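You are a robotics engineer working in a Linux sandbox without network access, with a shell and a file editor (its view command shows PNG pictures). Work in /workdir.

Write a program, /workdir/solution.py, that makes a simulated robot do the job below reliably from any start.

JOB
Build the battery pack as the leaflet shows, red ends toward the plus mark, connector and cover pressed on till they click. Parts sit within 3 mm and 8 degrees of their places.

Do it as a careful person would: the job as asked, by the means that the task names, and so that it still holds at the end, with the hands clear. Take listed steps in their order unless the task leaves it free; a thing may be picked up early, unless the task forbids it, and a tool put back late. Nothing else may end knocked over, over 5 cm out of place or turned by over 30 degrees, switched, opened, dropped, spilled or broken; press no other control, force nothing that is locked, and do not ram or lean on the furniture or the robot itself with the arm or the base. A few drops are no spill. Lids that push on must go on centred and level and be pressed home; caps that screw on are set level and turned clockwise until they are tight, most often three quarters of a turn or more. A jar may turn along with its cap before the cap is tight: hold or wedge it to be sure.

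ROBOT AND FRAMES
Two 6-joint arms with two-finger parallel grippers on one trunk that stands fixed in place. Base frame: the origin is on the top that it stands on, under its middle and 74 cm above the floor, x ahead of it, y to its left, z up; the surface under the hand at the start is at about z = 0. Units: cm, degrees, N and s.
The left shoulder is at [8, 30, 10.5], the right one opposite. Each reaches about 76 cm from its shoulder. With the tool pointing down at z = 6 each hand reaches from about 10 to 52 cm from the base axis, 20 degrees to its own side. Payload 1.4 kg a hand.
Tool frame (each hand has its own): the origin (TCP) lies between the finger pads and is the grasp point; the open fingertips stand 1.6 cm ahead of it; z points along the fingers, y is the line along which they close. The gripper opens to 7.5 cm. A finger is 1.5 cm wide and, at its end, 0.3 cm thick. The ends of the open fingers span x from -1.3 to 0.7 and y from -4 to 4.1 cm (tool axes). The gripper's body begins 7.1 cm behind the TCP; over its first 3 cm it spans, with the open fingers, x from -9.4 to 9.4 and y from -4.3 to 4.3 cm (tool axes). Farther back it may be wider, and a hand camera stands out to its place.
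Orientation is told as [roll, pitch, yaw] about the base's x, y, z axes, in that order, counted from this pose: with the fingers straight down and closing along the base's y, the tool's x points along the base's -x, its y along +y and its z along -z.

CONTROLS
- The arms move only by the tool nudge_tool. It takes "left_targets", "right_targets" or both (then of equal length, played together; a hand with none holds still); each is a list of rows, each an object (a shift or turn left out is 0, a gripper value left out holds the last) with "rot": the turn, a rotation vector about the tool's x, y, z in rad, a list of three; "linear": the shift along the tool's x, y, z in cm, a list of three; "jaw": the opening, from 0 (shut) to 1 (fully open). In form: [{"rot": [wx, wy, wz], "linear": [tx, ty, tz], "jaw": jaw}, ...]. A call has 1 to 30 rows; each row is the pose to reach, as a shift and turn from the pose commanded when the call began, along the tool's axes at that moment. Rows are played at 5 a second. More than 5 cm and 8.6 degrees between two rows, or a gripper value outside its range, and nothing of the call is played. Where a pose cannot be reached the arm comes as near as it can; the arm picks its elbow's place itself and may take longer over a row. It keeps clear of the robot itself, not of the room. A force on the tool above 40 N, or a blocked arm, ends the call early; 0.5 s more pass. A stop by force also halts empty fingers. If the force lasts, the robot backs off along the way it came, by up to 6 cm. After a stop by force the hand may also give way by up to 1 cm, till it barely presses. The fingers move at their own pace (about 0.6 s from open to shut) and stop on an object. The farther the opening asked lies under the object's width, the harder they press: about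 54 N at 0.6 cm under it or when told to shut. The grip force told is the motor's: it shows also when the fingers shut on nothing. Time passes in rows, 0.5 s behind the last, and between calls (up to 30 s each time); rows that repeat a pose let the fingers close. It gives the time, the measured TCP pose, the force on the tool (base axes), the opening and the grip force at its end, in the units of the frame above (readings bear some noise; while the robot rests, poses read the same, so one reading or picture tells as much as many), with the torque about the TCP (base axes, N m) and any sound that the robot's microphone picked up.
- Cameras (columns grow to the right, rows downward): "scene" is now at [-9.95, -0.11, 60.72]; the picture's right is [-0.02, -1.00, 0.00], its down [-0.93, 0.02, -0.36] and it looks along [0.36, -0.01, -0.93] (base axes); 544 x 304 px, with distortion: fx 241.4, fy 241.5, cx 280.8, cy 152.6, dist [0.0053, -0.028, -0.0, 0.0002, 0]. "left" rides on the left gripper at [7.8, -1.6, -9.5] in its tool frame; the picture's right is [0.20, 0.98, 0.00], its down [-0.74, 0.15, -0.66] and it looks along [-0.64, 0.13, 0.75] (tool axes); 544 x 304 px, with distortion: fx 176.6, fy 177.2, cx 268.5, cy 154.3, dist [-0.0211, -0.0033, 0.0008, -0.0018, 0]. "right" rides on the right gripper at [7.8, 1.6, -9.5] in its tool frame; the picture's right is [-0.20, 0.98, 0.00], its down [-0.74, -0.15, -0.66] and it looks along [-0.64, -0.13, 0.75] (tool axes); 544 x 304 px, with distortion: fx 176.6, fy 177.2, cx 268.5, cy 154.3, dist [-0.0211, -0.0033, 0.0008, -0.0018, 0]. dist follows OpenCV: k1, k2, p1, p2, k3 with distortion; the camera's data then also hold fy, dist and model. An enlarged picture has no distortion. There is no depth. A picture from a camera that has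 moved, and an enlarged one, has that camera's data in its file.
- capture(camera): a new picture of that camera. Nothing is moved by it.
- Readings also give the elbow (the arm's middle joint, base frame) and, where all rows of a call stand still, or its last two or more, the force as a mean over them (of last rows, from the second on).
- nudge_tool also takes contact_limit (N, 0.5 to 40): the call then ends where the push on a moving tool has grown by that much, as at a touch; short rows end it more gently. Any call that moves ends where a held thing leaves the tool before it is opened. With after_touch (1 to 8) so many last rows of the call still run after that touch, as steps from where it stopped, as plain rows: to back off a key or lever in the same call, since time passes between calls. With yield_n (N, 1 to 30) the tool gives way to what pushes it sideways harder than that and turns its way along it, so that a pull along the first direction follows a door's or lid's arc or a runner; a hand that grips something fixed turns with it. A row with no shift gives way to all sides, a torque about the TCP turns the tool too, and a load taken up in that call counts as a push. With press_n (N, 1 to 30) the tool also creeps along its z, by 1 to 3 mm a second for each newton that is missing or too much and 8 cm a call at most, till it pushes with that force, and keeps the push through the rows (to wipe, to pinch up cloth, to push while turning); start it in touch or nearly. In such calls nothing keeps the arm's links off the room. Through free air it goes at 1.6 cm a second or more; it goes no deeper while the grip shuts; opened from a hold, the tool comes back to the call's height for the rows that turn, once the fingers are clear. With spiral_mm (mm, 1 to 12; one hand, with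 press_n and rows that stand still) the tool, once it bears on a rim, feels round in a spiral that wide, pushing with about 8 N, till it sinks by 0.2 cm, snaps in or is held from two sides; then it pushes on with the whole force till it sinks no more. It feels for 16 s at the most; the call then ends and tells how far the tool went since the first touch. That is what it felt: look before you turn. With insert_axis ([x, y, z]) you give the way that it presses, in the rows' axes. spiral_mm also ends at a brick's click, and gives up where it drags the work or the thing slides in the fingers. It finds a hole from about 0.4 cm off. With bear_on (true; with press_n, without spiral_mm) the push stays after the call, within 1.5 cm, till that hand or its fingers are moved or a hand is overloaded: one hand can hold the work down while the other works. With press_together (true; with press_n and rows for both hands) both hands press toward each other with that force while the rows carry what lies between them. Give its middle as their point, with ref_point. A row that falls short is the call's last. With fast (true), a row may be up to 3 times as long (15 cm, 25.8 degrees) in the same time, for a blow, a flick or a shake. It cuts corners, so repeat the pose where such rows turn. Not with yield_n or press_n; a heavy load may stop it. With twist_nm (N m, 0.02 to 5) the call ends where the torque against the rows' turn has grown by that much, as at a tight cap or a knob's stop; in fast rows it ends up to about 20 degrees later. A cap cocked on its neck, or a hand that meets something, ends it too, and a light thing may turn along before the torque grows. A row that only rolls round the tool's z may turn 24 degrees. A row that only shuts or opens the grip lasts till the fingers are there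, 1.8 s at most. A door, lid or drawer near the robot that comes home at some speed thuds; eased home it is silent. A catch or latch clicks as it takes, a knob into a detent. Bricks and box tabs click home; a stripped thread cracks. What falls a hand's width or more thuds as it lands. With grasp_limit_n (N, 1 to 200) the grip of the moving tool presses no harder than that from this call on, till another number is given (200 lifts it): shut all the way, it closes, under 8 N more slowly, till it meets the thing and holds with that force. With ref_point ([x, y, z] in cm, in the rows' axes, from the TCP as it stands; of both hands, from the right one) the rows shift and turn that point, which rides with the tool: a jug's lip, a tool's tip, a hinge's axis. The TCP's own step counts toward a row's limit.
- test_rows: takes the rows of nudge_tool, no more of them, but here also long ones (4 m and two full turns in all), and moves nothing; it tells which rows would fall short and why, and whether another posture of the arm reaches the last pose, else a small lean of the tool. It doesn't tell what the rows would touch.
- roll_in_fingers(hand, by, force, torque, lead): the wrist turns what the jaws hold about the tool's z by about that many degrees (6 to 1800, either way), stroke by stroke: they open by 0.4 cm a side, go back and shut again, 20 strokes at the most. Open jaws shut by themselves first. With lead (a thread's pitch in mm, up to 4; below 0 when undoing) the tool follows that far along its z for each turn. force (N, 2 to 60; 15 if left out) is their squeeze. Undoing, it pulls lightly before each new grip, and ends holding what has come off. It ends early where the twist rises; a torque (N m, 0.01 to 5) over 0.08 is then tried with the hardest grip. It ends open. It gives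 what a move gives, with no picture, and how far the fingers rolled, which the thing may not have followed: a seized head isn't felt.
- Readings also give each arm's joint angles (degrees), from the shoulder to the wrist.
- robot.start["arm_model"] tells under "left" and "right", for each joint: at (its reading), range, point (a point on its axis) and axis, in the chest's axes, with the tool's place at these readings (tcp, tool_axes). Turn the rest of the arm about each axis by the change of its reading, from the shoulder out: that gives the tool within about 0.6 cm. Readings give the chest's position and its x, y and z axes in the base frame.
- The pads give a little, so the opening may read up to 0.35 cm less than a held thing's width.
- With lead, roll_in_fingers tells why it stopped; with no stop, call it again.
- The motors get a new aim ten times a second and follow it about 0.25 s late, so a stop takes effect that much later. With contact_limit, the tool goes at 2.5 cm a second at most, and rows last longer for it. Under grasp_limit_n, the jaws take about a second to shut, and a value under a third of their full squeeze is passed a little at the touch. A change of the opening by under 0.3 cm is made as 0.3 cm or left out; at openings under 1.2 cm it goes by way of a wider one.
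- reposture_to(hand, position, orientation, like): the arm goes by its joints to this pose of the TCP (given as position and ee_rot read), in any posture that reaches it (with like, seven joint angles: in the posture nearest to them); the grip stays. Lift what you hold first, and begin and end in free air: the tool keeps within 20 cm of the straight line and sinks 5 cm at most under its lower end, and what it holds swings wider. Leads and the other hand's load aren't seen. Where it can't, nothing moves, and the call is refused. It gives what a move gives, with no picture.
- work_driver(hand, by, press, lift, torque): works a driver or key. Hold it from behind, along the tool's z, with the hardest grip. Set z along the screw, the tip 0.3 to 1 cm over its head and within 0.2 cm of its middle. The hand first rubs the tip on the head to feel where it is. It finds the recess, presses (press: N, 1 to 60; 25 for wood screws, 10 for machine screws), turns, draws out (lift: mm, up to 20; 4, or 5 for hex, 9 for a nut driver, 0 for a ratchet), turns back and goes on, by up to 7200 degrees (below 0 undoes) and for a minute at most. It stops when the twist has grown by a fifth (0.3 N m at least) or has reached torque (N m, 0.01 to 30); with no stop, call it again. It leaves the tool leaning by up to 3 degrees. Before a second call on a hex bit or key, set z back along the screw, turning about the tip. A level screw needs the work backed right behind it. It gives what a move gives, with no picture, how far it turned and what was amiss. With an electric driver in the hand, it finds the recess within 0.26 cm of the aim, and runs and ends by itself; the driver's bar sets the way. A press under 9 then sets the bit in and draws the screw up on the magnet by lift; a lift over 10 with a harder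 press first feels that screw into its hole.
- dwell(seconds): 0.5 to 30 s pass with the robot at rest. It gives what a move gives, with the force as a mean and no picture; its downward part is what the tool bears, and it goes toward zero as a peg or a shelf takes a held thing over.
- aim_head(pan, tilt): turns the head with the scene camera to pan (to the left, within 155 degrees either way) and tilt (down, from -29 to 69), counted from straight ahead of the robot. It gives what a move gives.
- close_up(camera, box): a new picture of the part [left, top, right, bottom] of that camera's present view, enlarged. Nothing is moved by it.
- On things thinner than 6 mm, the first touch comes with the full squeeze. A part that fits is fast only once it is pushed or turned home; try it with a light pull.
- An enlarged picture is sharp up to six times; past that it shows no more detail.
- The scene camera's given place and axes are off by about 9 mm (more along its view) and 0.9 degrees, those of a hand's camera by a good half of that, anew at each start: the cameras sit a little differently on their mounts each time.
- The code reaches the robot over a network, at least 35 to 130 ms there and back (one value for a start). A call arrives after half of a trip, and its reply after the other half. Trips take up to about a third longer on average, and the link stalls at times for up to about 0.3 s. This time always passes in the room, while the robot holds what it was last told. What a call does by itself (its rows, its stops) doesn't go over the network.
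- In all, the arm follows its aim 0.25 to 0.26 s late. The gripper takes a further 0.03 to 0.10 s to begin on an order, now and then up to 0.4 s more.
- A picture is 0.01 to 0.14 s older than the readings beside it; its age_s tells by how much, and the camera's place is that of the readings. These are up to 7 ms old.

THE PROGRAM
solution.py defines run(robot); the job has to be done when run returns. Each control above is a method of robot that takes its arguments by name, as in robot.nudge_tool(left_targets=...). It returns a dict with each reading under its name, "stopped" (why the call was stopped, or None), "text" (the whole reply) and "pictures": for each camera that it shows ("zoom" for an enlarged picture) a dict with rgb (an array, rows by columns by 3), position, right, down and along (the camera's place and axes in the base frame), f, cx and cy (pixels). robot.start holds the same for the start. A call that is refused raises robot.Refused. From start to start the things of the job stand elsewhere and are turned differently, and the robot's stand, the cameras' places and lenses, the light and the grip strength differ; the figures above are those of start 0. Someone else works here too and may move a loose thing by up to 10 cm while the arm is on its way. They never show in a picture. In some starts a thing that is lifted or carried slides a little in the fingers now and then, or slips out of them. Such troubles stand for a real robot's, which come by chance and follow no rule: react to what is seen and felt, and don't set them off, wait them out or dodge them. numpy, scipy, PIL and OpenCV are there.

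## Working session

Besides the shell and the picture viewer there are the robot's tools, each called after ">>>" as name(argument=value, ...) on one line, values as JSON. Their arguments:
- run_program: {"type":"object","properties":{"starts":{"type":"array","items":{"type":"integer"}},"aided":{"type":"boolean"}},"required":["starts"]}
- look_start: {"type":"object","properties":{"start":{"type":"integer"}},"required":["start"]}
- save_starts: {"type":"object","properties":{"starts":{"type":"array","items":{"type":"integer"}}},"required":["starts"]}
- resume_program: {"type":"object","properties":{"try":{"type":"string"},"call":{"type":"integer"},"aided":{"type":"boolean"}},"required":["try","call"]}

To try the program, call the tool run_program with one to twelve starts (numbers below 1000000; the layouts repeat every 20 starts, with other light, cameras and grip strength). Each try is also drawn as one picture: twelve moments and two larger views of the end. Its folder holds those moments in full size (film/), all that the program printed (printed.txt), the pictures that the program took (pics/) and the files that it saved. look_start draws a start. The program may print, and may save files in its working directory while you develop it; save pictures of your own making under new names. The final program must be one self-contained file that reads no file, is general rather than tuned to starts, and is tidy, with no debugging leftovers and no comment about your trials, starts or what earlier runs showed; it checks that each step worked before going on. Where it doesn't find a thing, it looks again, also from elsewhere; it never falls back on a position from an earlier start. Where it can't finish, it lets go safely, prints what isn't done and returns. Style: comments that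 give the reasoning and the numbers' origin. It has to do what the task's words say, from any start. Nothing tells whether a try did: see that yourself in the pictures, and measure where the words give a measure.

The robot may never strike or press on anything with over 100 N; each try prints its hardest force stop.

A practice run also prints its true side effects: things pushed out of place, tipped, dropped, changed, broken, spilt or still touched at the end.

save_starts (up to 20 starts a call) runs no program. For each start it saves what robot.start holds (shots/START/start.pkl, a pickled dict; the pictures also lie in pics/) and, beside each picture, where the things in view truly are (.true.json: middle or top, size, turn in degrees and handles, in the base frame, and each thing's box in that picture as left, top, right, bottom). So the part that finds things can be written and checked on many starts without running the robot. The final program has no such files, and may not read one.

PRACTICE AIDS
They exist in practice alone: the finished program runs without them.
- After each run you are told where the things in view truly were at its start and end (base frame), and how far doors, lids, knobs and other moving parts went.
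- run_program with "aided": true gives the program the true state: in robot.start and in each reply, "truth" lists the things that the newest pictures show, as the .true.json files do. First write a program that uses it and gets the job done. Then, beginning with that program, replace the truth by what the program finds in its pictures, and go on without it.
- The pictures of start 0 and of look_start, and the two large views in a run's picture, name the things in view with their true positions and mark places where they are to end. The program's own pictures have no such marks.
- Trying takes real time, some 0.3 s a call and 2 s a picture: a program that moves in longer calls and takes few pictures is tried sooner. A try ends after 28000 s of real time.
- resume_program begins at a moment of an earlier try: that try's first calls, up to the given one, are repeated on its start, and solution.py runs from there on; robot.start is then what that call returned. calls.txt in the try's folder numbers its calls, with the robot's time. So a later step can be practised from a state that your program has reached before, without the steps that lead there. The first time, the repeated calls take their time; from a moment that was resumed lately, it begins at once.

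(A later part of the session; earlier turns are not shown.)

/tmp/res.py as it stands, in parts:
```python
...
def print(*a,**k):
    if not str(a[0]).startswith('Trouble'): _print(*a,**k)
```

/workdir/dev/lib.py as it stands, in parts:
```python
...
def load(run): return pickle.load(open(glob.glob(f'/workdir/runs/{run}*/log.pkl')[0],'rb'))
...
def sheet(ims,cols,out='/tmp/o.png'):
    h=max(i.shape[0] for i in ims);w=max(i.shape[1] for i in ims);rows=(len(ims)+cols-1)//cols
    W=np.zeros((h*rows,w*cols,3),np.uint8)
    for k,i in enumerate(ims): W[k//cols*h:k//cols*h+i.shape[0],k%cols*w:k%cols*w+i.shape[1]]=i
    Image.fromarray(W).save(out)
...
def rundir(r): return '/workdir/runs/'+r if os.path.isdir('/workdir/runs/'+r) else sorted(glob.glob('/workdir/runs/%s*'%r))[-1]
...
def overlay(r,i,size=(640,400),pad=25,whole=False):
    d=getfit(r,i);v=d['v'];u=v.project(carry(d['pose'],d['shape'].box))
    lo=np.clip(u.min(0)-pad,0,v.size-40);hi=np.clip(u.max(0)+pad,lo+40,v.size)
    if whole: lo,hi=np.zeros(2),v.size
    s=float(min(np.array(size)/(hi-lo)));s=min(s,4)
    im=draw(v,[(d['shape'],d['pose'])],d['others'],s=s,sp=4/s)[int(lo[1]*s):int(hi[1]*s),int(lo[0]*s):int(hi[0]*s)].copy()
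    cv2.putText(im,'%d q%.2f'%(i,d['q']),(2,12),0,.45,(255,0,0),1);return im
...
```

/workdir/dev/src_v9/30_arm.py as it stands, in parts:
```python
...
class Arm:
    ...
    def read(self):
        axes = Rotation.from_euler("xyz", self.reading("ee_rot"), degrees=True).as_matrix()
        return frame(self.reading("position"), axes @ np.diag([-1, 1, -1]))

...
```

>>> run_program(starts=[7060,7109,7112,7113,7114,7115,7116,7117,7118,7119,7120,7123], aided=true)

```text
start 7060: the program ran to its end; ended at 1428 s after 846 calls; force stops 0; side effects: none; picture: runs/064_start7060/film.png
truly, at the start (base frame, cm): battery cell middle [15.9, 22.5, 1.5], turned 90.0 degrees; battery cell middle [15.9, 17.9, 1.5], turned 90.0 degrees; battery cell middle [15.9, 13.3, 1.5], turned 90.0 degrees; battery cell middle [15.9, 8.7, 1.5], turned 90.0 degrees; battery cell middle [15.9, 4.1, 1.5], turned 90.0 degrees; battery cell middle [15.4, -2.8, 1.4], turned 92.0 degrees; blue contact plate middle [15.9, -16.9, 1.4], turned -90.0 degrees; white contact plate middle [15.9, -6.5, 1.4], turned -90.0 degrees; white contact plate middle [15.9, -22.1, 1.4], turned -90.0 degrees; red contact plate middle [15.9, -11.7, 1.4], turned -90.0 degrees; protection board middle [0.6, -16.3, 0.9], turned 78.0 degrees; battery connector middle [36.0, -4.7, 0.8], turned -18.0 degrees; battery cover middle [38.2, 11.1, 0.6], turned -87.0 degrees; lid hinge middle [28.9, 36.0, 1.4], turned 0.0 degrees; lid hinge middle [28.9, 41.0, 1.4], turned 0.0 degrees; flat battery middle [37.4, 46.0, 1.3], turned -90.0 degrees
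truly, at the end (base frame, cm): battery connector middle [28.3, -12.3, 2.0], turned -91.0 degrees; battery cover middle [28.3, 0.0, 2.8], turned -89.0 degrees; processor middle [21.4, 51.8, 1.0], turned 0.0 degrees; radio card middle [21.4, 45.0, 1.0], turned -90.0 degrees; speaker middle [28.9, 52.5, 1.4], turned -90.0 degrees; memory stick middle [14.6, 39.8, 1.0], turned -90.0 degrees; speaker middle [28.9, 47.3, 1.4], turned -90.0 degrees; port board middle [21.4, 38.5, 1.3], turned -90.0 degrees; lid hinge middle [28.9, 41.0, 1.4], turned 0.0 degrees; coin cell middle [21.4, 33.0, 1.0], turned -90.0 degrees; lid hinge middle [28.9, 36.0, 1.4], turned 0.0 degrees; flat battery middle [37.4, 46.0, 1.3], turned -90.0 degrees; leaflet middle [54.3, 74.0, 13.3], turned -90.0 degrees
Trouble: the fingers didn't close on the white plate.
Trouble: the fingers didn't close on the white plate.
Trouble: the fingers didn't close on the white plate.
Trouble: the fingers didn't close on the white plate.
Trouble: the fingers didn't close on the white plate.
Trouble: the fingers didn't close on the white plate.
Trouble: the fingers didn't close on the white plate.
Trouble: the cover has slipped out of the fingers.
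Trouble: the cover has slipped out of the fingers.
Trouble: the cover has slipped out of the fingers.
Trouble: the cover has slipped out of the fingers.
The pack is built.

start 7109: the program ran to its end; ended at 733 s after 478 calls; force stops 0; side effects: none; picture: runs/064_start7109/film.png
truly, at the start (base frame, cm): battery cell middle [25.9, 22.5, 1.5], turned 90.0 degrees; battery cell middle [25.9, 17.9, 1.5], turned 90.0 degrees; battery cell middle [25.9, 13.3, 1.5], turned 90.0 degrees; battery cell middle [25.9, 8.7, 1.5], turned 90.0 degrees; battery cell middle [25.9, 4.1, 1.5], turned 90.0 degrees; battery cell middle [26.1, -2.3, 1.4], turned 95.0 degrees; blue contact plate middle [25.9, -16.9, 1.4], turned -90.0 degrees; white contact plate middle [25.9, -6.5, 1.4], turned -90.0 degrees; white contact plate middle [25.9, -22.1, 1.4], turned -90.0 degrees; red contact plate middle [25.9, -11.7, 1.4], turned -90.0 degrees; protection board middle [31.4, -34.9, 0.9], turned -164.0 degrees; battery connector middle [22.3, -29.6, 0.8], turned 121.0 degrees; battery cover middle [48.5, 12.8, 0.6], turned -85.0 degrees; lid hinge middle [38.9, 36.0, 1.4], turned 0.0 degrees; coin cell middle [31.4, 33.0, 1.0], turned -90.0 degrees; lid hinge middle [38.9, 41.0, 1.4], turned 0.0 degrees
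truly, at the end (base frame, cm): battery connector middle [38.3, -12.3, 2.0], turned 90.0 degrees; battery cover middle [38.3, 0.0, 2.8], turned -90.0 degrees; memory stick middle [24.6, 50.0, 1.0], turned -90.0 degrees; memory stick middle [24.6, 39.8, 1.0], turned -90.0 degrees; processor middle [31.4, 51.8, 1.0], turned 0.0 degrees; radio card middle [31.4, 45.0, 1.0], turned -90.0 degrees; port board middle [31.4, 38.5, 1.3], turned -90.0 degrees; speaker middle [38.9, 52.5, 1.4], turned -90.0 degrees; speaker middle [38.9, 47.3, 1.4], turned -90.0 degrees; coin cell middle [31.4, 33.0, 1.0], turned -90.0 degrees; lid hinge middle [38.9, 41.0, 1.4], turned 0.0 degrees; lid hinge middle [38.9, 36.0, 1.4], turned 0.0 degrees; flat battery middle [47.4, 46.0, 1.3], turned -90.0 degrees
The pack is built.

start 7112: the program ran to its end; ended at 759 s after 521 calls; force stops 0; side effects: none; picture: runs/064_start7112/film.png
truly, at the start (base frame, cm): battery cell middle [20.9, 22.5, 1.5], turned 90.0 degrees; battery cell middle [20.9, 17.9, 1.5], turned 90.0 degrees; battery cell middle [20.9, 13.3, 1.5], turned 90.0 degrees; battery cell middle [20.8, 8.7, 1.5], turned 90.0 degrees; battery cell middle [20.9, 4.1, 1.5], turned 90.0 degrees; battery cell middle [20.9, -0.5, 1.5], turned 90.0 degrees; blue contact plate middle [20.9, -16.9, 1.4], turned -90.0 degrees; white contact plate middle [20.9, -6.5, 1.4], turned -90.0 degrees; white contact plate middle [20.9, -22.1, 1.4], turned -90.0 degrees; red contact plate middle [20.9, -11.7, 1.4], turned -90.0 degrees; protection board middle [33.4, -23.6, 0.9], turned 29.0 degrees; battery connector middle [8.2, 2.0, 0.8], turned 35.0 degrees; battery cover middle [43.9, 9.0, 0.6], turned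 -90.0 degrees; lid hinge middle [33.9, 36.0, 1.4], turned 0.0 degrees; lid hinge middle [33.9, 41.0, 1.4], turned 0.0 degrees; coin cell middle [26.4, 33.0, 1.0], turned -90.0 degrees
truly, at the end (base frame, cm): battery connector middle [33.3, -12.3, 2.0], turned -90.0 degrees; battery cover middle [33.3, 0.0, 2.8], turned -90.0 degrees; memory stick middle [19.6, 50.0, 1.0], turned -90.0 degrees; processor middle [26.4, 51.8, 1.0], turned 0.0 degrees; memory stick middle [19.6, 39.8, 1.0], turned -90.0 degrees; radio card middle [26.4, 45.0, 1.0], turned -90.0 degrees; port board middle [26.4, 38.5, 1.3], turned -90.0 degrees; speaker middle [33.9, 52.5, 1.4], turned -90.0 degrees; speaker middle [33.9, 47.3, 1.4], turned -90.0 degrees; lid hinge middle [33.9, 41.0, 1.4], turned 0.0 degrees; coin cell middle [26.4, 33.0, 1.0], turned -90.0 degrees; lid hinge middle [33.9, 36.0, 1.4], turned 0.0 degrees; flat battery middle [42.4, 46.0, 1.3], turned -90.0 degrees
The pack is built.

start 7113: the program ran to its end; ended at 754 s after 491 calls; force stops 0; side effects: none; picture: runs/064_start7113/film.png
truly, at the start (base frame, cm): battery cell middle [25.9, 27.5, 1.5], turned 90.0 degrees; battery cell middle [25.9, 22.9, 1.5], turned 90.0 degrees; battery cell middle [25.9, 18.3, 1.5], turned 90.0 degrees; battery cell middle [25.9, 13.7, 1.5], turned 90.0 degrees; battery cell middle [25.9, 9.1, 1.5], turned 90.0 degrees; battery cell middle [25.6, 2.6, 1.4], turned 86.0 degrees; blue contact plate middle [25.9, -11.9, 1.4], turned -90.0 degrees; white contact plate middle [25.9, -1.5, 1.4], turned -90.0 degrees; white contact plate middle [25.9, -17.1, 1.4], turned -90.0 degrees; red contact plate middle [25.9, -6.7, 1.4], turned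 -90.0 degrees; protection board middle [36.4, -21.8, 0.9], turned -100.0 degrees; battery connector middle [26.9, -28.6, 0.8], turned 124.0 degrees; battery cover middle [48.3, 15.2, 0.6], turned -89.0 degrees; lid hinge middle [38.9, 41.0, 1.4], turned 0.0 degrees; coin cell middle [31.4, 38.0, 1.0], turned -90.0 degrees; port board middle [31.4, 43.5, 1.3], turned -90.0 degrees
truly, at the end (base frame, cm): battery cell middle [36.7, 4.9, 2.1], turned 0.0 degrees; battery connector middle [38.3, -7.3, 2.0], turned 90.0 degrees; battery cover middle [38.3, 5.0, 2.8], turned -90.0 degrees; memory stick middle [24.6, 55.0, 1.0], turned -90.0 degrees; memory stick middle [24.6, 44.8, 1.0], turned -90.0 degrees; radio card middle [31.4, 50.0, 1.0], turned -90.0 degrees; processor middle [31.4, 56.8, 1.0], turned 0.0 degrees; port board middle [31.4, 43.5, 1.3], turned -90.0 degrees; coin cell middle [31.4, 38.0, 1.0], turned -90.0 degrees; speaker middle [38.9, 52.3, 1.4], turned -90.0 degrees; lid hinge middle [38.9, 46.0, 1.4], turned 0.0 degrees; speaker middle [38.9, 57.5, 1.4], turned -90.0 degrees; lid hinge middle [38.9, 41.0, 1.4], turned 0.0 degrees; flat battery middle [47.4, 51.0, 1.3], turned -90.0 degrees
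The pack is built.

start 7114: the program ran to its end; ended at 712 s after 484 calls; force stops 0; side effects: none; picture: runs/064_start7114/film.png
truly, at the start (base frame, cm): battery cell middle [20.9, 17.5, 1.5], turned 90.0 degrees; battery cell middle [20.9, 12.9, 1.5], turned 90.0 degrees; battery cell middle [20.9, 8.3, 1.5], turned 90.0 degrees; battery cell middle [20.9, 3.7, 1.5], turned 90.0 degrees; battery cell middle [20.9, -0.9, 1.5], turned 90.0 degrees; battery cell middle [20.9, -5.5, 1.5], turned 90.0 degrees; blue contact plate middle [20.9, -21.9, 1.4], turned -90.0 degrees; white contact plate middle [20.9, -11.5, 1.4], turned -90.0 degrees; white contact plate middle [20.9, -27.1, 1.4], turned -90.0 degrees; red contact plate middle [20.9, -16.7, 1.4], turned -90.0 degrees; protection board middle [23.0, -37.6, 0.9], turned 90.0 degrees; battery connector middle [33.6, -24.5, 0.8], turned 101.0 degrees; battery cover middle [41.2, 12.6, 0.6], turned -90.0 degrees; lid hinge middle [33.9, 31.0, 1.4], turned 0.0 degrees; lid hinge middle [33.9, 36.0, 1.4], turned 0.0 degrees; flat battery middle [42.4, 41.0, 1.3], turned -90.0 degrees
truly, at the end (base frame, cm): battery connector middle [33.3, -17.3, 2.0], turned 90.0 degrees; battery cover middle [33.3, -5.0, 2.8], turned -90.0 degrees; memory stick middle [19.6, 45.0, 1.0], turned -90.0 degrees; processor middle [26.4, 46.8, 1.0], turned 0.0 degrees; radio card middle [26.4, 40.0, 1.0], turned -90.0 degrees; memory stick middle [19.6, 34.8, 1.0], turned -90.0 degrees; speaker middle [33.9, 47.5, 1.4], turned -90.0 degrees; speaker middle [33.9, 42.3, 1.4], turned -90.0 degrees; port board middle [26.4, 33.5, 1.3], turned -90.0 degrees; lid hinge middle [33.9, 36.0,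 1.4], turned 0.0 degrees; coin cell middle [26.4, 28.0, 1.0], turned -90.0 degrees; lid hinge middle [33.9, 31.0, 1.4], turned 0.0 degrees; flat battery middle [42.4, 41.0, 1.3], turned -90.0 degrees
The pack is built.

start 7115: the program ran to its end; ended at 756 s after 543 calls; force stops 0; side effects: none; picture: runs/064_start7115/film.png
truly, at the start (base frame, cm): battery cell middle [25.9, 22.5, 1.5], turned 90.0 degrees; battery cell middle [25.9, 17.9, 1.5], turned 90.0 degrees; battery cell middle [25.9, 13.3, 1.5], turned 90.0 degrees; battery cell middle [25.9, 8.7, 1.5], turned 90.0 degrees; battery cell middle [25.9, 4.1, 1.5], turned 90.0 degrees; battery cell middle [25.9, -0.5, 1.5], turned 90.0 degrees; blue contact plate middle [25.9, -16.9, 1.4], turned -90.0 degrees; white contact plate middle [25.9, -6.5, 1.4], turned -90.0 degrees; white contact plate middle [25.9, -22.1, 1.4], turned -90.0 degrees; red contact plate middle [25.9, -11.7, 1.4], turned -90.0 degrees; protection board middle [39.0, -22.3, 0.9], turned -16.0 degrees; battery connector middle [51.3, -27.4, 0.8], turned -12.0 degrees; battery cover middle [48.5, 10.5, 0.6], turned -96.0 degrees; lid hinge middle [38.9, 36.0, 1.4], turned 0.0 degrees; coin cell middle [31.4, 33.0, 1.0], turned -90.0 degrees; lid hinge middle [38.9, 41.0, 1.4], turned 0.0 degrees
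truly, at the end (base frame, cm): battery connector middle [38.3, -12.3, 2.0], turned 90.0 degrees; battery cover middle [38.3, 0.0, 2.8], turned -90.0 degrees; memory stick middle [24.6, 50.0, 1.0], turned -90.0 degrees; memory stick middle [24.6, 39.8, 1.0], turned -90.0 degrees; processor middle [31.4, 51.8, 1.0], turned 0.0 degrees; radio card middle [31.4, 45.0, 1.0], turned -90.0 degrees; port board middle [31.4, 38.5, 1.3], turned -90.0 degrees; speaker middle [38.9, 52.5, 1.4], turned -90.0 degrees; speaker middle [38.9, 47.3, 1.4], turned -90.0 degrees; coin cell middle [31.4, 33.0, 1.0], turned -90.0 degrees; lid hinge middle [38.9, 41.0, 1.4], turned 0.0 degrees; lid hinge middle [38.9, 36.0, 1.4], turned 0.0 degrees; flat battery middle [47.4, 46.0, 1.3], turned -90.0 degrees
The pack is built.

start 7116: the program ran to its end; ended at 699 s after 483 calls; force stops 0; side effects: none; picture: runs/064_start7116/film.png
truly, at the start (base frame, cm): battery cell middle [25.9, 22.5, 1.5], turned 90.0 degrees; battery cell middle [25.9, 17.9, 1.5], turned 90.0 degrees; battery cell middle [25.6, 13.3, 1.5], turned 90.0 degrees; battery cell middle [25.9, 8.7, 1.5], turned 90.0 degrees; battery cell middle [25.9, 4.1, 1.5], turned 90.0 degrees; battery cell middle [26.0, -0.5, 1.5], turned 90.0 degrees; blue contact plate middle [25.9, -16.9, 1.4], turned -90.0 degrees; white contact plate middle [25.9, -6.5, 1.4], turned -90.0 degrees; white contact plate middle [25.9, -22.1, 1.4], turned -90.0 degrees; red contact plate middle [25.9, -11.7, 1.4], turned -90.0 degrees; protection board middle [45.2, -14.7, 1.2], turned -115.0 degrees; battery connector middle [34.3, -18.3, 0.8], turned -54.0 degrees; battery cover middle [47.6, 10.7,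 0.6], turned -90.0 degrees; lid hinge middle [38.9, 36.0, 1.4], turned 0.0 degrees; coin cell middle [31.4, 33.0, 1.0], turned -90.0 degrees; lid hinge middle [38.9, 41.0, 1.4], turned 0.0 degrees
truly, at the end (base frame, cm): protection board middle [40.6, 0.0, 2.1], turned -90.0 degrees; battery connector middle [38.3, -12.3, 2.0], turned -91.0 degrees; battery cover middle [38.3, 0.0, 2.8], turned -90.0 degrees; memory stick middle [24.6, 50.0, 1.0], turned -90.0 degrees; memory stick middle [24.6, 39.8, 1.0], turned -90.0 degrees; processor middle [31.4, 51.8, 1.0], turned 0.0 degrees; radio card middle [31.4, 45.0, 1.0], turned -90.0 degrees; port board middle [31.4, 38.5, 1.3], turned -90.0 degrees; speaker middle [38.9, 52.5, 1.4], turned -90.0 degrees; speaker middle [38.9, 47.3, 1.4], turned -90.0 degrees; coin cell middle [31.4, 33.0, 1.0], turned -90.0 degrees; lid hinge middle [38.9, 41.0, 1.4], turned 0.0 degrees; lid hinge middle [38.9, 36.0, 1.4], turned 0.0 degrees; flat battery middle [47.4, 46.0, 1.3], turned -90.0 degrees
The pack is built.

start 7117: the program ran to its end; ended at 725 s after 477 calls; force stops 0; side effects: none; picture: runs/064_start7117/film.png
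truly, at the start (base frame, cm): battery cell middle [25.9, 22.5, 1.5], turned 90.0 degrees; battery cell middle [25.9, 17.9, 1.5], turned 90.0 degrees; battery cell middle [25.9, 13.3, 1.5], turned 90.0 degrees; battery cell middle [25.9, 8.7, 1.5], turned 90.0 degrees; battery cell middle [25.8, 4.1, 1.5], turned 90.0 degrees; battery cell middle [26.3, -2.8, 1.4], turned 92.0 degrees; blue contact plate middle [25.9, -16.9, 1.4], turned -90.0 degrees; white contact plate middle [25.9, -6.5, 1.4], turned -90.0 degrees; white contact plate middle [25.9, -22.1, 1.4], turned -90.0 degrees; red contact plate middle [25.9, -11.7, 1.4], turned -90.0 degrees; protection board middle [43.9, -25.7, 0.9], turned -87.0 degrees; battery connector middle [34.0, -18.7, 0.8], turned -13.0 degrees; battery cover middle [48.5, 13.1, 0.6], turned -88.0 degrees; lid hinge middle [38.9, 36.0, 1.4], turned 0.0 degrees; coin cell middle [31.4, 33.0, 1.0], turned -90.0 degrees; lid hinge middle [38.9, 41.0, 1.4], turned 0.0 degrees
truly, at the end (base frame, cm): battery connector middle [38.3, -12.3, 2.0], turned -91.0 degrees; battery cover middle [38.3, 0.0, 2.8], turned -90.0 degrees; memory stick middle [24.6, 50.0, 1.0], turned -90.0 degrees; memory stick middle [24.6, 39.8, 1.0], turned -90.0 degrees; processor middle [31.4, 51.8, 1.0], turned 0.0 degrees; radio card middle [31.4, 45.0, 1.0], turned -90.0 degrees; port board middle [31.4, 38.5, 1.3], turned -90.0 degrees; speaker middle [38.9, 52.5, 1.4], turned -90.0 degrees; speaker middle [38.9, 47.3, 1.4], turned -90.0 degrees; coin cell middle [31.4, 33.0, 1.0], turned -90.0 degrees; lid hinge middle [38.9, 41.0, 1.4], turned 0.0 degrees; lid hinge middle [38.9, 36.0, 1.4], turned 0.0 degrees; flat battery middle [47.4,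 46.0, 1.3], turned -90.0 degrees
The pack is built.

start 7118: the program ran to its end; ended at 690 s after 482 calls; force stops 0; side effects: none; picture: runs/064_start7118/film.png
truly, at the start (base frame, cm): battery cell middle [25.9, 32.5, 1.5], turned 90.0 degrees; battery cell middle [25.9, 27.9, 1.5], turned 90.0 degrees; battery cell middle [26.4, 23.3, 1.5], turned 90.0 degrees; battery cell middle [25.9, 18.7, 1.5], turned 90.0 degrees; battery cell middle [25.9, 14.1, 1.5], turned 90.0 degrees; battery cell middle [26.0, 6.6, 1.4], turned 91.0 degrees; blue contact plate middle [25.9, -6.9, 1.4], turned -90.0 degrees; white contact plate middle [25.9, 3.5, 1.4], turned -90.0 degrees; white contact plate middle [25.9, -12.1, 1.4], turned -90.0 degrees; protection board middle [28.6, -22.6, 0.9], turned -45.0 degrees; battery connector middle [18.2, -0.1, 0.8], turned 27.0 degrees; battery cover middle [46.3, 22.9, 0.6], turned -73.0 degrees; coin cell middle [31.4, 43.0, 1.0], turned -90.0 degrees; lid hinge middle [38.9, 46.0, 1.4], turned 0.0 degrees; port board middle [31.4, 48.5, 1.3], turned -90.0 degrees; lid hinge middle [38.9, 51.0, 1.4], turned 0.0 degrees
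truly, at the end (base frame, cm): battery cell middle [39.1, 10.0, 2.1], turned 0.0 degrees; battery cell middle [39.1, 17.0, 2.1], turned -180.0 degrees; battery connector middle [38.3, -2.3, 2.0], turned -90.0 degrees; battery cover middle [38.3, 10.0, 2.8], turned -90.0 degrees; memory stick middle [24.6, 49.8, 1.0], turned -90.0 degrees; memory stick middle [24.6, 60.0, 1.0], turned -90.0 degrees; port board middle [31.4, 48.5, 1.3], turned -90.0 degrees; radio card middle [31.4, 55.0, 1.0], turned -90.0 degrees; coin cell middle [31.4, 43.0, 1.0], turned -90.0 degrees; processor middle [31.4, 61.8, 1.0], turned 0.0 degrees; lid hinge middle [38.9, 51.0, 1.4], turned 0.0 degrees; lid hinge middle [38.9, 46.0, 1.4], turned 0.0 degrees; speaker middle [38.9, 57.3, 1.4], turned -90.0 degrees; speaker middle [38.9, 62.5, 1.4], turned -90.0 degrees; flat battery middle [47.4, 56.0, 1.3], turned -90.0 degrees
The pack is built.

start 7119: the program ran to its end; ended at 731 s after 479 calls; force stops 0; side effects: none; picture: runs/064_start7119/film.png
truly, at the start (base frame, cm): battery cell middle [20.9, 17.5, 1.5], turned 90.0 degrees; battery cell middle [20.9, 12.9, 1.5], turned 90.0 degrees; battery cell middle [20.9, 8.3, 1.5], turned 90.0 degrees; battery cell middle [20.9, 3.7, 1.5], turned 90.0 degrees; battery cell middle [20.9, -0.9, 1.5], turned 90.0 degrees; battery cell middle [20.9, -5.5, 1.5], turned 90.0 degrees; blue contact plate middle [20.9, -21.9, 1.4], turned -90.0 degrees; white contact plate middle [20.9, -11.5, 1.4], turned -90.0 degrees; white contact plate middle [20.9, -27.1, 1.4], turned -90.0 degrees; red contact plate middle [20.9, -16.7, 1.4], turned -90.0 degrees; protection board middle [1.8, -13.0, 0.9], turned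 -32.0 degrees; battery connector middle [38.5, -33.7, 0.8], turned 22.0 degrees; battery cover middle [43.4, 17.9, 0.7], turned -94.0 degrees; lid hinge middle [33.9, 31.0, 1.4], turned 0.0 degrees; lid hinge middle [33.9, 36.0, 1.4], turned 0.0 degrees; flat battery middle [42.4, 41.0, 1.3], turned -90.0 degrees
truly, at the end (base frame, cm): battery connector middle [33.3, -17.3, 2.0], turned 90.0 degrees; battery cover middle [33.3, -5.0, 2.8], turned -90.0 degrees; memory stick middle [19.6, 45.0, 1.0], turned -90.0 degrees; processor middle [26.4, 46.8, 1.0], turned 0.0 degrees; radio card middle [26.4, 40.0, 1.0], turned -90.0 degrees; memory stick middle [19.6, 34.8, 1.0], turned -90.0 degrees; speaker middle [33.9, 47.5, 1.4], turned -90.0 degrees; speaker middle [33.9, 42.3, 1.4], turned -90.0 degrees; port board middle [26.4, 33.5, 1.3], turned -90.0 degrees; lid hinge middle [33.9, 36.0, 1.4], turned 0.0 degrees; coin cell middle [26.4, 28.0, 1.0], turned -90.0 degrees; lid hinge middle [33.9, 31.0, 1.4], turned 0.0 degrees; flat battery middle [42.4, 41.0, 1.3], turned -90.0 degrees
The pack is built.

start 7120: the program ran to its end; ended at 737 s after 496 calls; force stops 0; side effects: none; picture: runs/064_start7120/film.png
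truly, at the start (base frame, cm): battery cell middle [15.9, 22.5, 1.5], turned 90.0 degrees; battery cell middle [15.9, 17.9, 1.5], turned 90.0 degrees; battery cell middle [15.9, 13.3, 1.5], turned 90.0 degrees; battery cell middle [15.9, 8.7, 1.5], turned 90.0 degrees; battery cell middle [15.9, 4.1, 1.5], turned 90.0 degrees; battery cell middle [15.4, -2.8, 1.4], turned 92.0 degrees; blue contact plate middle [15.9, -16.9, 1.4], turned -90.0 degrees; white contact plate middle [15.9, -6.5, 1.4], turned -90.0 degrees; white contact plate middle [15.9, -22.1, 1.4], turned -90.0 degrees; red contact plate middle [15.9, -11.7, 1.4], turned -90.0 degrees; protection board middle [0.6, -16.3, 0.9], turned 78.0 degrees; battery connector middle [36.0, -4.7, 0.8], turned -18.0 degrees; battery cover middle [38.2, 11.1, 0.6], turned -87.0 degrees; lid hinge middle [28.9, 36.0, 1.4], turned 0.0 degrees; lid hinge middle [28.9, 41.0, 1.4], turned 0.0 degrees; flat battery middle [37.4, 46.0, 1.3], turned -90.0 degrees
truly, at the end (base frame, cm): battery connector middle [28.3, -12.3, 2.0], turned -90.0 degrees; battery cover middle [28.3, 0.0, 2.8], turned -90.0 degrees; processor middle [21.4, 51.8, 1.0], turned 0.0 degrees; radio card middle [21.4, 45.0, 1.0], turned -90.0 degrees; memory stick middle [14.6, 39.8, 1.0], turned -90.0 degrees; speaker middle [28.9, 52.5, 1.4], turned -90.0 degrees; speaker middle [28.9, 47.3, 1.4], turned -90.0 degrees; port board middle [21.4, 38.5, 1.3], turned -90.0 degrees; lid hinge middle [28.9, 41.0, 1.4], turned 0.0 degrees; coin cell middle [21.4, 33.0, 1.0], turned -90.0 degrees; lid hinge middle [28.9, 36.0, 1.4], turned 0.0 degrees; flat battery middle [37.4, 46.0, 1.3], turned -90.0 degrees; leaflet middle [54.3, 74.0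, 13.3], turned -90.0 degrees
The pack is built.

start 7123: the program ran to its end; ended at 775 s after 558 calls; force stops 0; side effects: none; picture: runs/064_start7123/film.png
truly, at the start (base frame, cm): battery cell middle [25.9, 22.5, 1.5], turned 90.0 degrees; battery cell middle [25.9, 17.9, 1.5], turned 90.0 degrees; battery cell middle [25.9, 13.3, 1.5], turned 90.0 degrees; battery cell middle [25.9, 8.7, 1.5], turned 90.0 degrees; battery cell middle [25.9, 4.1, 1.5], turned 90.0 degrees; battery cell middle [25.9, -0.5, 1.5], turned 90.0 degrees; blue contact plate middle [25.9, -16.9, 1.4], turned -90.0 degrees; white contact plate middle [25.9, -6.5, 1.4], turned -90.0 degrees; white contact plate middle [25.9, -22.1, 1.4], turned -90.0 degrees; red contact plate middle [25.9, -11.7, 1.4], turned -90.0 degrees; protection board middle [36.6, -27.7, 0.9], turned -44.0 degrees; battery connector middle [35.3, -18.3, 0.8], turned 131.0 degrees; battery cover middle [47.6, 3.3, 0.6], turned -91.0 degrees; lid hinge middle [38.9, 36.0, 1.4], turned 0.0 degrees; coin cell middle [31.4, 33.0, 1.0], turned -90.0 degrees; lid hinge middle [38.9, 41.0, 1.4], turned 0.0 degrees
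truly, at the end (base frame, cm): battery connector middle [38.3, -12.3, 2.0], turned 90.0 degrees; battery cover middle [38.3, 0.0, 2.8], turned -90.0 degrees; memory stick middle [24.6, 50.0, 1.0], turned -90.0 degrees; memory stick middle [24.6, 39.8, 1.0], turned -90.0 degrees; processor middle [31.4, 51.8, 1.0], turned 0.0 degrees; radio card middle [31.4, 45.0, 1.0], turned -90.0 degrees; port board middle [31.4, 38.5, 1.3], turned -90.0 degrees; speaker middle [38.9, 52.5, 1.4], turned -90.0 degrees; speaker middle [38.9, 47.3, 1.4], turned -90.0 degrees; coin cell middle [31.4, 33.0, 1.0], turned -90.0 degrees; lid hinge middle [38.9, 41.0, 1.4], turned 0.0 degrees; lid hinge middle [38.9, 36.0, 1.4], turned 0.0 degrees; flat battery middle [47.4, 46.0, 1.3], turned -90.0 degrees
The pack is built.
```

```bash
cd /workdir && grep -E "survey|TROUBLE|plan .*(white|cover)|last (white|cover)|gap 0|retrieve|located|fetch|sound" runs/064_start7060/notes.txt | cut -c1-200 | head -110
```

```text
[15] survey base [-26.67   0.59   0.  ] 3 2 [('cover', 10.1, 11.2), ('cell', -12.4, 13.2), ('cell', -12.4, 8.6), ('cell', -12.4, 22.4), ('cell', -12.3, 17.8), ('cell', -12.8, -2.8), ('cell', -12.3, 4.
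[65]    sound 0.08
[68]    gap 0 -> 0.38 54.3
[91]    sound -0.04
[94]    gap 0 -> 0.29 54.3
[111] plan right white plate [-12.23  -6.47   1.4 ] grasp [-0.3   0.    1.78] [ 0.  0. -1.] seat [-0.36  3.55  2.1 ]
[117]    last white plate q0.64 n94 [-0.01  0.04 -0.    0.01 -0.04  0.44]
[119]    sound -0.08
[122]    gap 0 -> 0.29 53.9
[138] plan left white plate [-0.15 36.06  0.9 ] grasp [0.3  0.   1.78] [ 0.  0. -1.] seat [-0.36 -3.55  2.1 ]
[147] plan left white plate [13.02 11.22  0.9 ] grasp [0.3  0.   1.78] [ 0.  0. -1.] seat [-0.36 -3.55  2.1 ]
[149] plan left white plate [11.98 15.02  0.9 ] grasp [-0.3   0.    1.78] [ 0.  0. -1.] seat [-0.36 -3.55  2.1 ]
[156]    last white plate q0.68 n50 [ 0.42 -0.31  0.    0.01  0.   -0.26]
[160]    gap 0 -> 0.0 41.8
[161] TROUBLE the fingers didn't close on the white plate
[163] retrieve t=425
[175]    located [(0.44, False, 8.8, 22.4, 0.7), (0.43, False, 8.8, 22.4, 0.7), (0.41, False, 9.9, 23.8, 0.7), (0.41, False, 9.9, 23.8, 0.7)]
[187]    located [(0.38, False, 10.2, 23.7, -0.1), (0.38, False, 10.2, 23.7, -0.1), (0.34, False, 9.9, 23.2, 0.0), (0.34, False, 10.0, 23.5, 0.5)]
[187]    fetch left 1.2 [0.   0.07 1.56] [ 0.    0.14 -0.99] 0.3 [10.21 23.65 -0.1 ] [ 0.05 -0.5   0.86]
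[199]    gap 0 -> 0.0 41.5
[200] TROUBLE the fingers didn't close on the white plate
[202] retrieve t=560
[214]    located [(0.45, False, 8.1, 23.6, 0.5), (0.45, False, 8.1, 23.6, 0.5), (0.44, False, 9.2, 22.4, 0.9), (0.44, False, 8.0, 23.5, 0.8)]
[214]    fetch left 1.2 [ 0.   -0.07  1.56] [ 0.   -0.14 -0.99] 0.6 [ 8.13 23.61  0.54] [0.18 0.07 0.98]
[222]    gap 0 -> 0.0 39.1
[223] TROUBLE the fingers didn't close on the white plate
[225] retrieve t=630
[237]    located [(0.46, False, 4.9, 21.3, 0.8), (0.46, False, 4.8, 21.3, 1.3), (0.45, False, 4.8, 21.3, 1.3), (0.45, False, 4.9, 21.3, 0.8)]
[237]    fetch left 1.2 [2.17 0.   1.47] [-0.14  0.   -0.99] -0.9 [ 4.92 21.31  0.82] [ 0.03 -0.01  1.  ]
[244]    gap 0 -> 0.0 38.8
[245] TROUBLE the fingers didn't close on the white plate
[247] retrieve t=717
[259]    located [(0.44, False, 5.6, 21.4, 1.0), (0.44, False, 5.6, 21.4, 1.0), (0.43, False, 5.6, 21.4, 1.0), (0.43, False, 5.6, 21.4, 1.0)]
[259]    fetch left 1.2 [ 1.35 -0.    1.46] [ 0.  0. -1.] 0.4 [ 5.58 21.39  1.02] [-0.01 -0.02  1.  ]
[266]    gap 0 -> 0.0 41.6
[267] TROUBLE the fingers didn't close on the white plate
[269] retrieve t=783
[282]    located [(0.4, False, 5.3, 21.3, 1.0), (0.4, False, 5.3, 21.3, 1.0), (0.39, True, 4.9, 21.0, -0.2), (0.38, False, 6.5, 22.6, 0.3)]
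[282]    fetch left 1.2 [0.   0.3  1.46] [ 0.  0. -1.] -0.2 [ 5.28 21.32  0.97] [-0.01 -0.01  1.  ]
[288]    gap 0 -> 0.0 37.5
[289] TROUBLE the fingers didn't close on the white plate
[291] retrieve t=835
[303]    located [(0.45, False, 5.0, 22.4, 1.0), (0.44, False, 5.0, 22.4, 1.1), (0.43, False, 5.0, 22.4, 1.1), (0.43, False, 5.0, 22.4, 1.1)]
[303]    fetch left 1.2 [1.5  0.   1.63] [ 0.28  0.   -0.96] 2.2 [ 5.01 22.35  1.03] [0.03 0.   1.  ]
[311]    gap 0 -> 0.0 41.5
[312] TROUBLE the fingers didn't close on the white plate
[314] retrieve t=887
[326]    located [(0.58, True, 4.7, 22.8, 1.6), (0.55, True, 4.7, 22.8, 1.6), (0.41, False, 4.9, 22.3, 0.8), (0.41, False, 4.9, 22.3, 0.7)]
[340] survey base [-26.67   0.59   0.  ] 3 2 [('cover', 7.2, 16.9), ('cell', -12.4, 8.6), ('cell', -12.4, 13.2), ('cell', -12.4, 22.4), ('cell', -12.3, 17.8), ('cell', -12.8, -2.8), ('cell', -12.3, 4.
[340] plan right white plate [-12.27 -22.12   1.4 ] grasp [-1.    0.    1.99] [ 0.42  0.   -0.91] seat [-0.36 -3.55  2.1 ]
[345]    last white plate q0.72 n95 [ 0.08 -0.02 -0.    0.01  0.07 -0.25]
[347]    sound 0.11
[351]    gap 0 -> 0.29 54.3
[407]    sound -0.09
[410]    gap 0 -> 0.29 53.8
[435]    sound 0.23
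[439]    gap 0 -> 1.68 53.8
[465]    sound 0.05
[468]    gap 0 -> 1.68 53.8
[496]    sound 0.12
[499]    gap 0 -> 1.68 54.0
[524]    sound 0.21
[527]    gap 0 -> 1.68 53.8
[549]    sound 0.38
[552]    gap 0 -> 1.68 54.4
[575]    sound 0.14
[578]    gap 0 -> 1.68 54.3
[602]    sound 0.03
[605]    gap 0 -> 1.1 53.5
[633] plan left cover [ 7.24 16.87  0.42] grasp [-1.3   0.    1.35] [ 0.  0. -1.] seat [0.  0.  2.7]
[641]    last cover q0.99 n218 [ 0.01 -0.01 -0.13  0.17  0.03  0.1 ]
[644]    gap 0 -> 5.83 54.3
[648] TROUBLE the cover has slipped out of the fingers
[650] retrieve t=1334
[662]    located [(0.58, True, 6.3, 12.2, 0.8), (0.58, True, 6.3, 12.2, 0.8), (0.58, True, 6.3, 12.2, 0.8), (0.32, True, 6.3, 12.1, 0.8)]
[676] survey base [-26.67   0.59   0.  ] 3 2 [('cover', 6.1, 12.0)]
[676] plan left cover [ 6.1  12.02  0.63] grasp [-6.3   0.    1.35] [ 0.  0. -1.] seat [0.  0.  2.7]
[683]    last cover q0.81 n139 [ 0.21  0.01 -0.24  0.16  0.06  1.47]
[686]    gap 0 -> 5.89 54.2
[688] TROUBLE the cover has slipped out of the fingers
[690] retrieve t=1382
[702]    located [(0.5, True, 6.7, 12.2, 0.7), (0.5, True, 6.7, 12.2, 0.7), (0.5, True, 6.7, 12.2, 0.7), (0.5, True, 6.7, 12.2, 0.7)]
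[716] survey base [-26.67   0.59   0.  ] 3 2 [('cover', 6.5, 12.1)]
[716] plan left cover [ 6.47 12.06  0.63] grasp [-6.73  0.    1.36] [ 0.28 -0.   -0.96] seat [0.  0.  2.7]
[723]    last cover q0.71 n143 [ 0.18  0.1   0.19 -1.91 -0.57  0.79]
[727]    gap 0 -> 5.86 54.5
[729] TROUBLE the cover has slipped out of the fingers
[731] retrieve t=1430
[743]    located [(0.24, True, 6.0, 12.3, 0.6), (0.23, True, 6.0, 12.3, 0.6), (0.22, True, 6.1, 12.1, 0.6), (0.22, True, 6.1, 12.1, 0.6)]
[757] survey base [-26.67   0.59   0.  ] 3 2 [('cover', 5.8, 12.0)]
[757] plan right cover [ 5.81 11.96  0.73] grasp [6.73 0.   1.36] [-0.28  0.   -0.96] seat [0.  0.  2.7]
[765]    last cover q0.56 n198 [-0.16  0.08 -0.06 -0.09 -0.02 -0.07]
[769]    gap 0 -> 5.89 54.0
[773] TROUBLE the cover has slipped out of the fingers
[775] retrieve t=1481
[789]    located [(0.17, True, 51.9, -6.5, 0.7), (0.16, True, 47.6, -10.8, 3.1), (0.15, True, 47.6, -11.0, 3.0), (0.1, True, 51.6, -6.5, 0.6)]
[803] survey base [-26.67   0.59   0.  ] 3 2 [('cover', 6.2, 11.2)]
[803] plan right cover [ 6.24 11.21  0.72] grasp [6.73 0.   1.36] [-0.28  0.   -0.96] seat [0.  0.  2.7]
[810]    last cover q0.56 n198 [-0.05 -0.05 -0.01  0.21  0.11  0.1 ]
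[813]    gap 0 -> 5.89 53.4
```

```bash
cd /workdir && grep -E "^\[(15|13[89]|14[0-9]|15[0-6])\]" runs/064_start7060/notes.txt | grep -v "fit[0-9]" | cut -c1-700; cat > /tmp/c5.py <<'E'
exec(open('/workdir/dev/lib.py').read())
r='064_start7060'
F=pickle.load(open(rundir(r)+'/fits.pkl','rb'))
ids=[]
for n in sorted({d['n'] for d in F if 138<=d['n']<=156}):
    c=[i for i,d in enumerate(F) if d['n']==n and d['shape']=='white plate']
    if c: ids.append(max(c,key=lambda i:F[i]['q']))
print(ids)
sheet([overlay(r,i,(700,400),whole=True) for i in ids[:6]],2)
E
python3 /tmp/c5.py
```

```text
[15]    identify cover [(0.73, 10.1, 11.2), (0.01, -1.2, 19.1), (0.13, 11.1, -6.9), (0.01, -3.7, 23.0), (0.03, -2.3, 20.2), (0.03, -5.2, 30.9), (0.01, -3.0, 23.3), (0.04, 1.3, 16.6)]
[15]    identify cell [(0.58, -12.4, 13.2), (0.44, -12.3, 17.8), (0.55, -12.4, 8.6), (0.47, -12.4, 22.4), (0.34, -12.3, 4.2), (0.41, -12.8, -2.8), (0.15, -13.1, 15.5)]
[15]    identify board [(0.47, -27.5, -16.3)]
[15]    identify connector [(0.54, 7.7, -4.7)]
[15]    identify blue plate [(0.4, -12.3, -16.9)]
[15]    identify white plate [(0.29, 0.7, 40.6), (0.56, -12.2, -6.5), (0.07, 9.1, -1.9), (0.19, -13.9, 25.4), (0.1, 9.0, -7.9), (0.02, -11.9, 24.6), (0.25, -0.7, 41.7), (0.17, 1.7, 37.4), (0.22, -0.4, 41.1), (0.19, 0.6, 36.2), (0.21, -14.8, 23.9), (0.11, 10.9, -1.5), (0.14, -6.7, 33.1), (0.04, 3.7, 42.9), (0.24, 0.9, 41.5), (0.33, 0.5, 35.4), (0.34, -0.1, 36.1), (0.03, -8.5, 20.1), (0.12, -2.4, 34.9), (0.05, 11.0, -3.7), (0.11, 0.6, 43.6), (0.13, 2.0, 42.0), (0.16, -21.6, 19.5), (0.2, -6.0, 31.9), (0.07, 9.3, -3.5), (0.07, 8.5, -6.1), (0.32, 10.8, -9.6), (0.12, -2.2, 39.3), (0.19, 9.7, 22.7), (0.03, -7.4, 15.8), (0.23, -5.1, 31.0), (0.18, 0.8, 40.2), (0.06, -9.8, 19.0), (0.06, 2.1, 34.2)]
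[15]    identify red plate [(0.48, -12.2, -11.7)]
[15] survey base [-26.67   0.59   0.  ] 3 2 [('cover', 10.1, 11.2), ('cell', -12.4, 13.2), ('cell', -12.4, 8.6), ('cell', -12.4, 22.4), ('cell', -12.3, 17.8), ('cell', -12.8, -2.8), ('cell', -12.3, 4.2), ('board', -27.5, -16.3), ('connector', 7.7, -4.7), ('blue plate', -12.3, -16.9), ('white plate', -12.2, -6.5), ('white plate', -0.1, 36.1), ('red plate', -12.2, -11.7)]
[15] meet_jig left t=151
[138] seated white plate [-0.03 -0.   -0.03 -0.   -2.31 -0.02] 1.0
[138] plan left white plate [-0.15 36.06  0.9 ] grasp [0.3  0.   1.78] [ 0.  0. -1.] seat [-0.36 -3.55  2.1 ]
[138] pick left white plate t=367
[142]    identify white plate [(0.05, -1.7, 35.2), (0.05, -1.5, 36.2), (0.04, -1.6, 36.7), (0.05, -0.2, 37.0), (0.04, -0.5, 36.0)]
[142]    sighted [0.15, 0.35] [ 0.66 -0.09  0.   -0.    0.    0.77]
[147]    identify white plate [(0.1, -8.7, 38.3), (0.1, -7.0, 38.3), (0.4, 13.0, 11.2), (0.29, 13.3, 13.4), (0.08, -8.3, 37.8), (0.07, -7.8, 38.3), (0.05, -8.0, 38.1), (0.14, 13.4, 13.5), (0.15, 14.8, 12.5), (0.05, -6.7, 33.8), (0.04, -6.5, 37.5), (0.06, -8.9, 31.9), (0.02, -6.0, 39.3), (0.02, -8.2, 38.8)]
[147] plan left white plate [13.02 11.22  0.9 ] grasp [0.3  0.   1.78] [ 0.  0. -1.] seat [-0.36 -3.55  2.1 ]
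[147] pick left white plate t=395
[149]    identify white plate [(0.43, 12.0, 15.0), (0.08, 9.8, 16.2), (0.05, 9.6, 14.9), (0.06, 11.6, 16.3), (0.09, 12.3, 13.9), (0.31, 9.9, 12.9)]
[149]    sighted [0.48, 0.48] [-1.04  3.81 -0.    0.28  0.01  2.98]
[149] plan left white plate [11.98 15.02  0.9 ] grasp [-0.3   0.    1.78] [ 0.  0. -1.] seat [-0.36 -3.55  2.1 ]
[149] pick left white plate t=405
[152]    identify white plate [(0.35, 9.9, 12.4), (0.07, 11.6, 14.1), (0.34, 8.4, 14.5), (0.25, 11.5, 16.5)]
[152]    sighted [0.44, 0.67] [-0.44  1.4   0.    0.01 -0.    0.52]
[156]    last white plate q0.68 n50 [ 0.42 -0.31  0.    0.01  0.   -0.26]
[288, 316, 333, 389, 447, 449]
```

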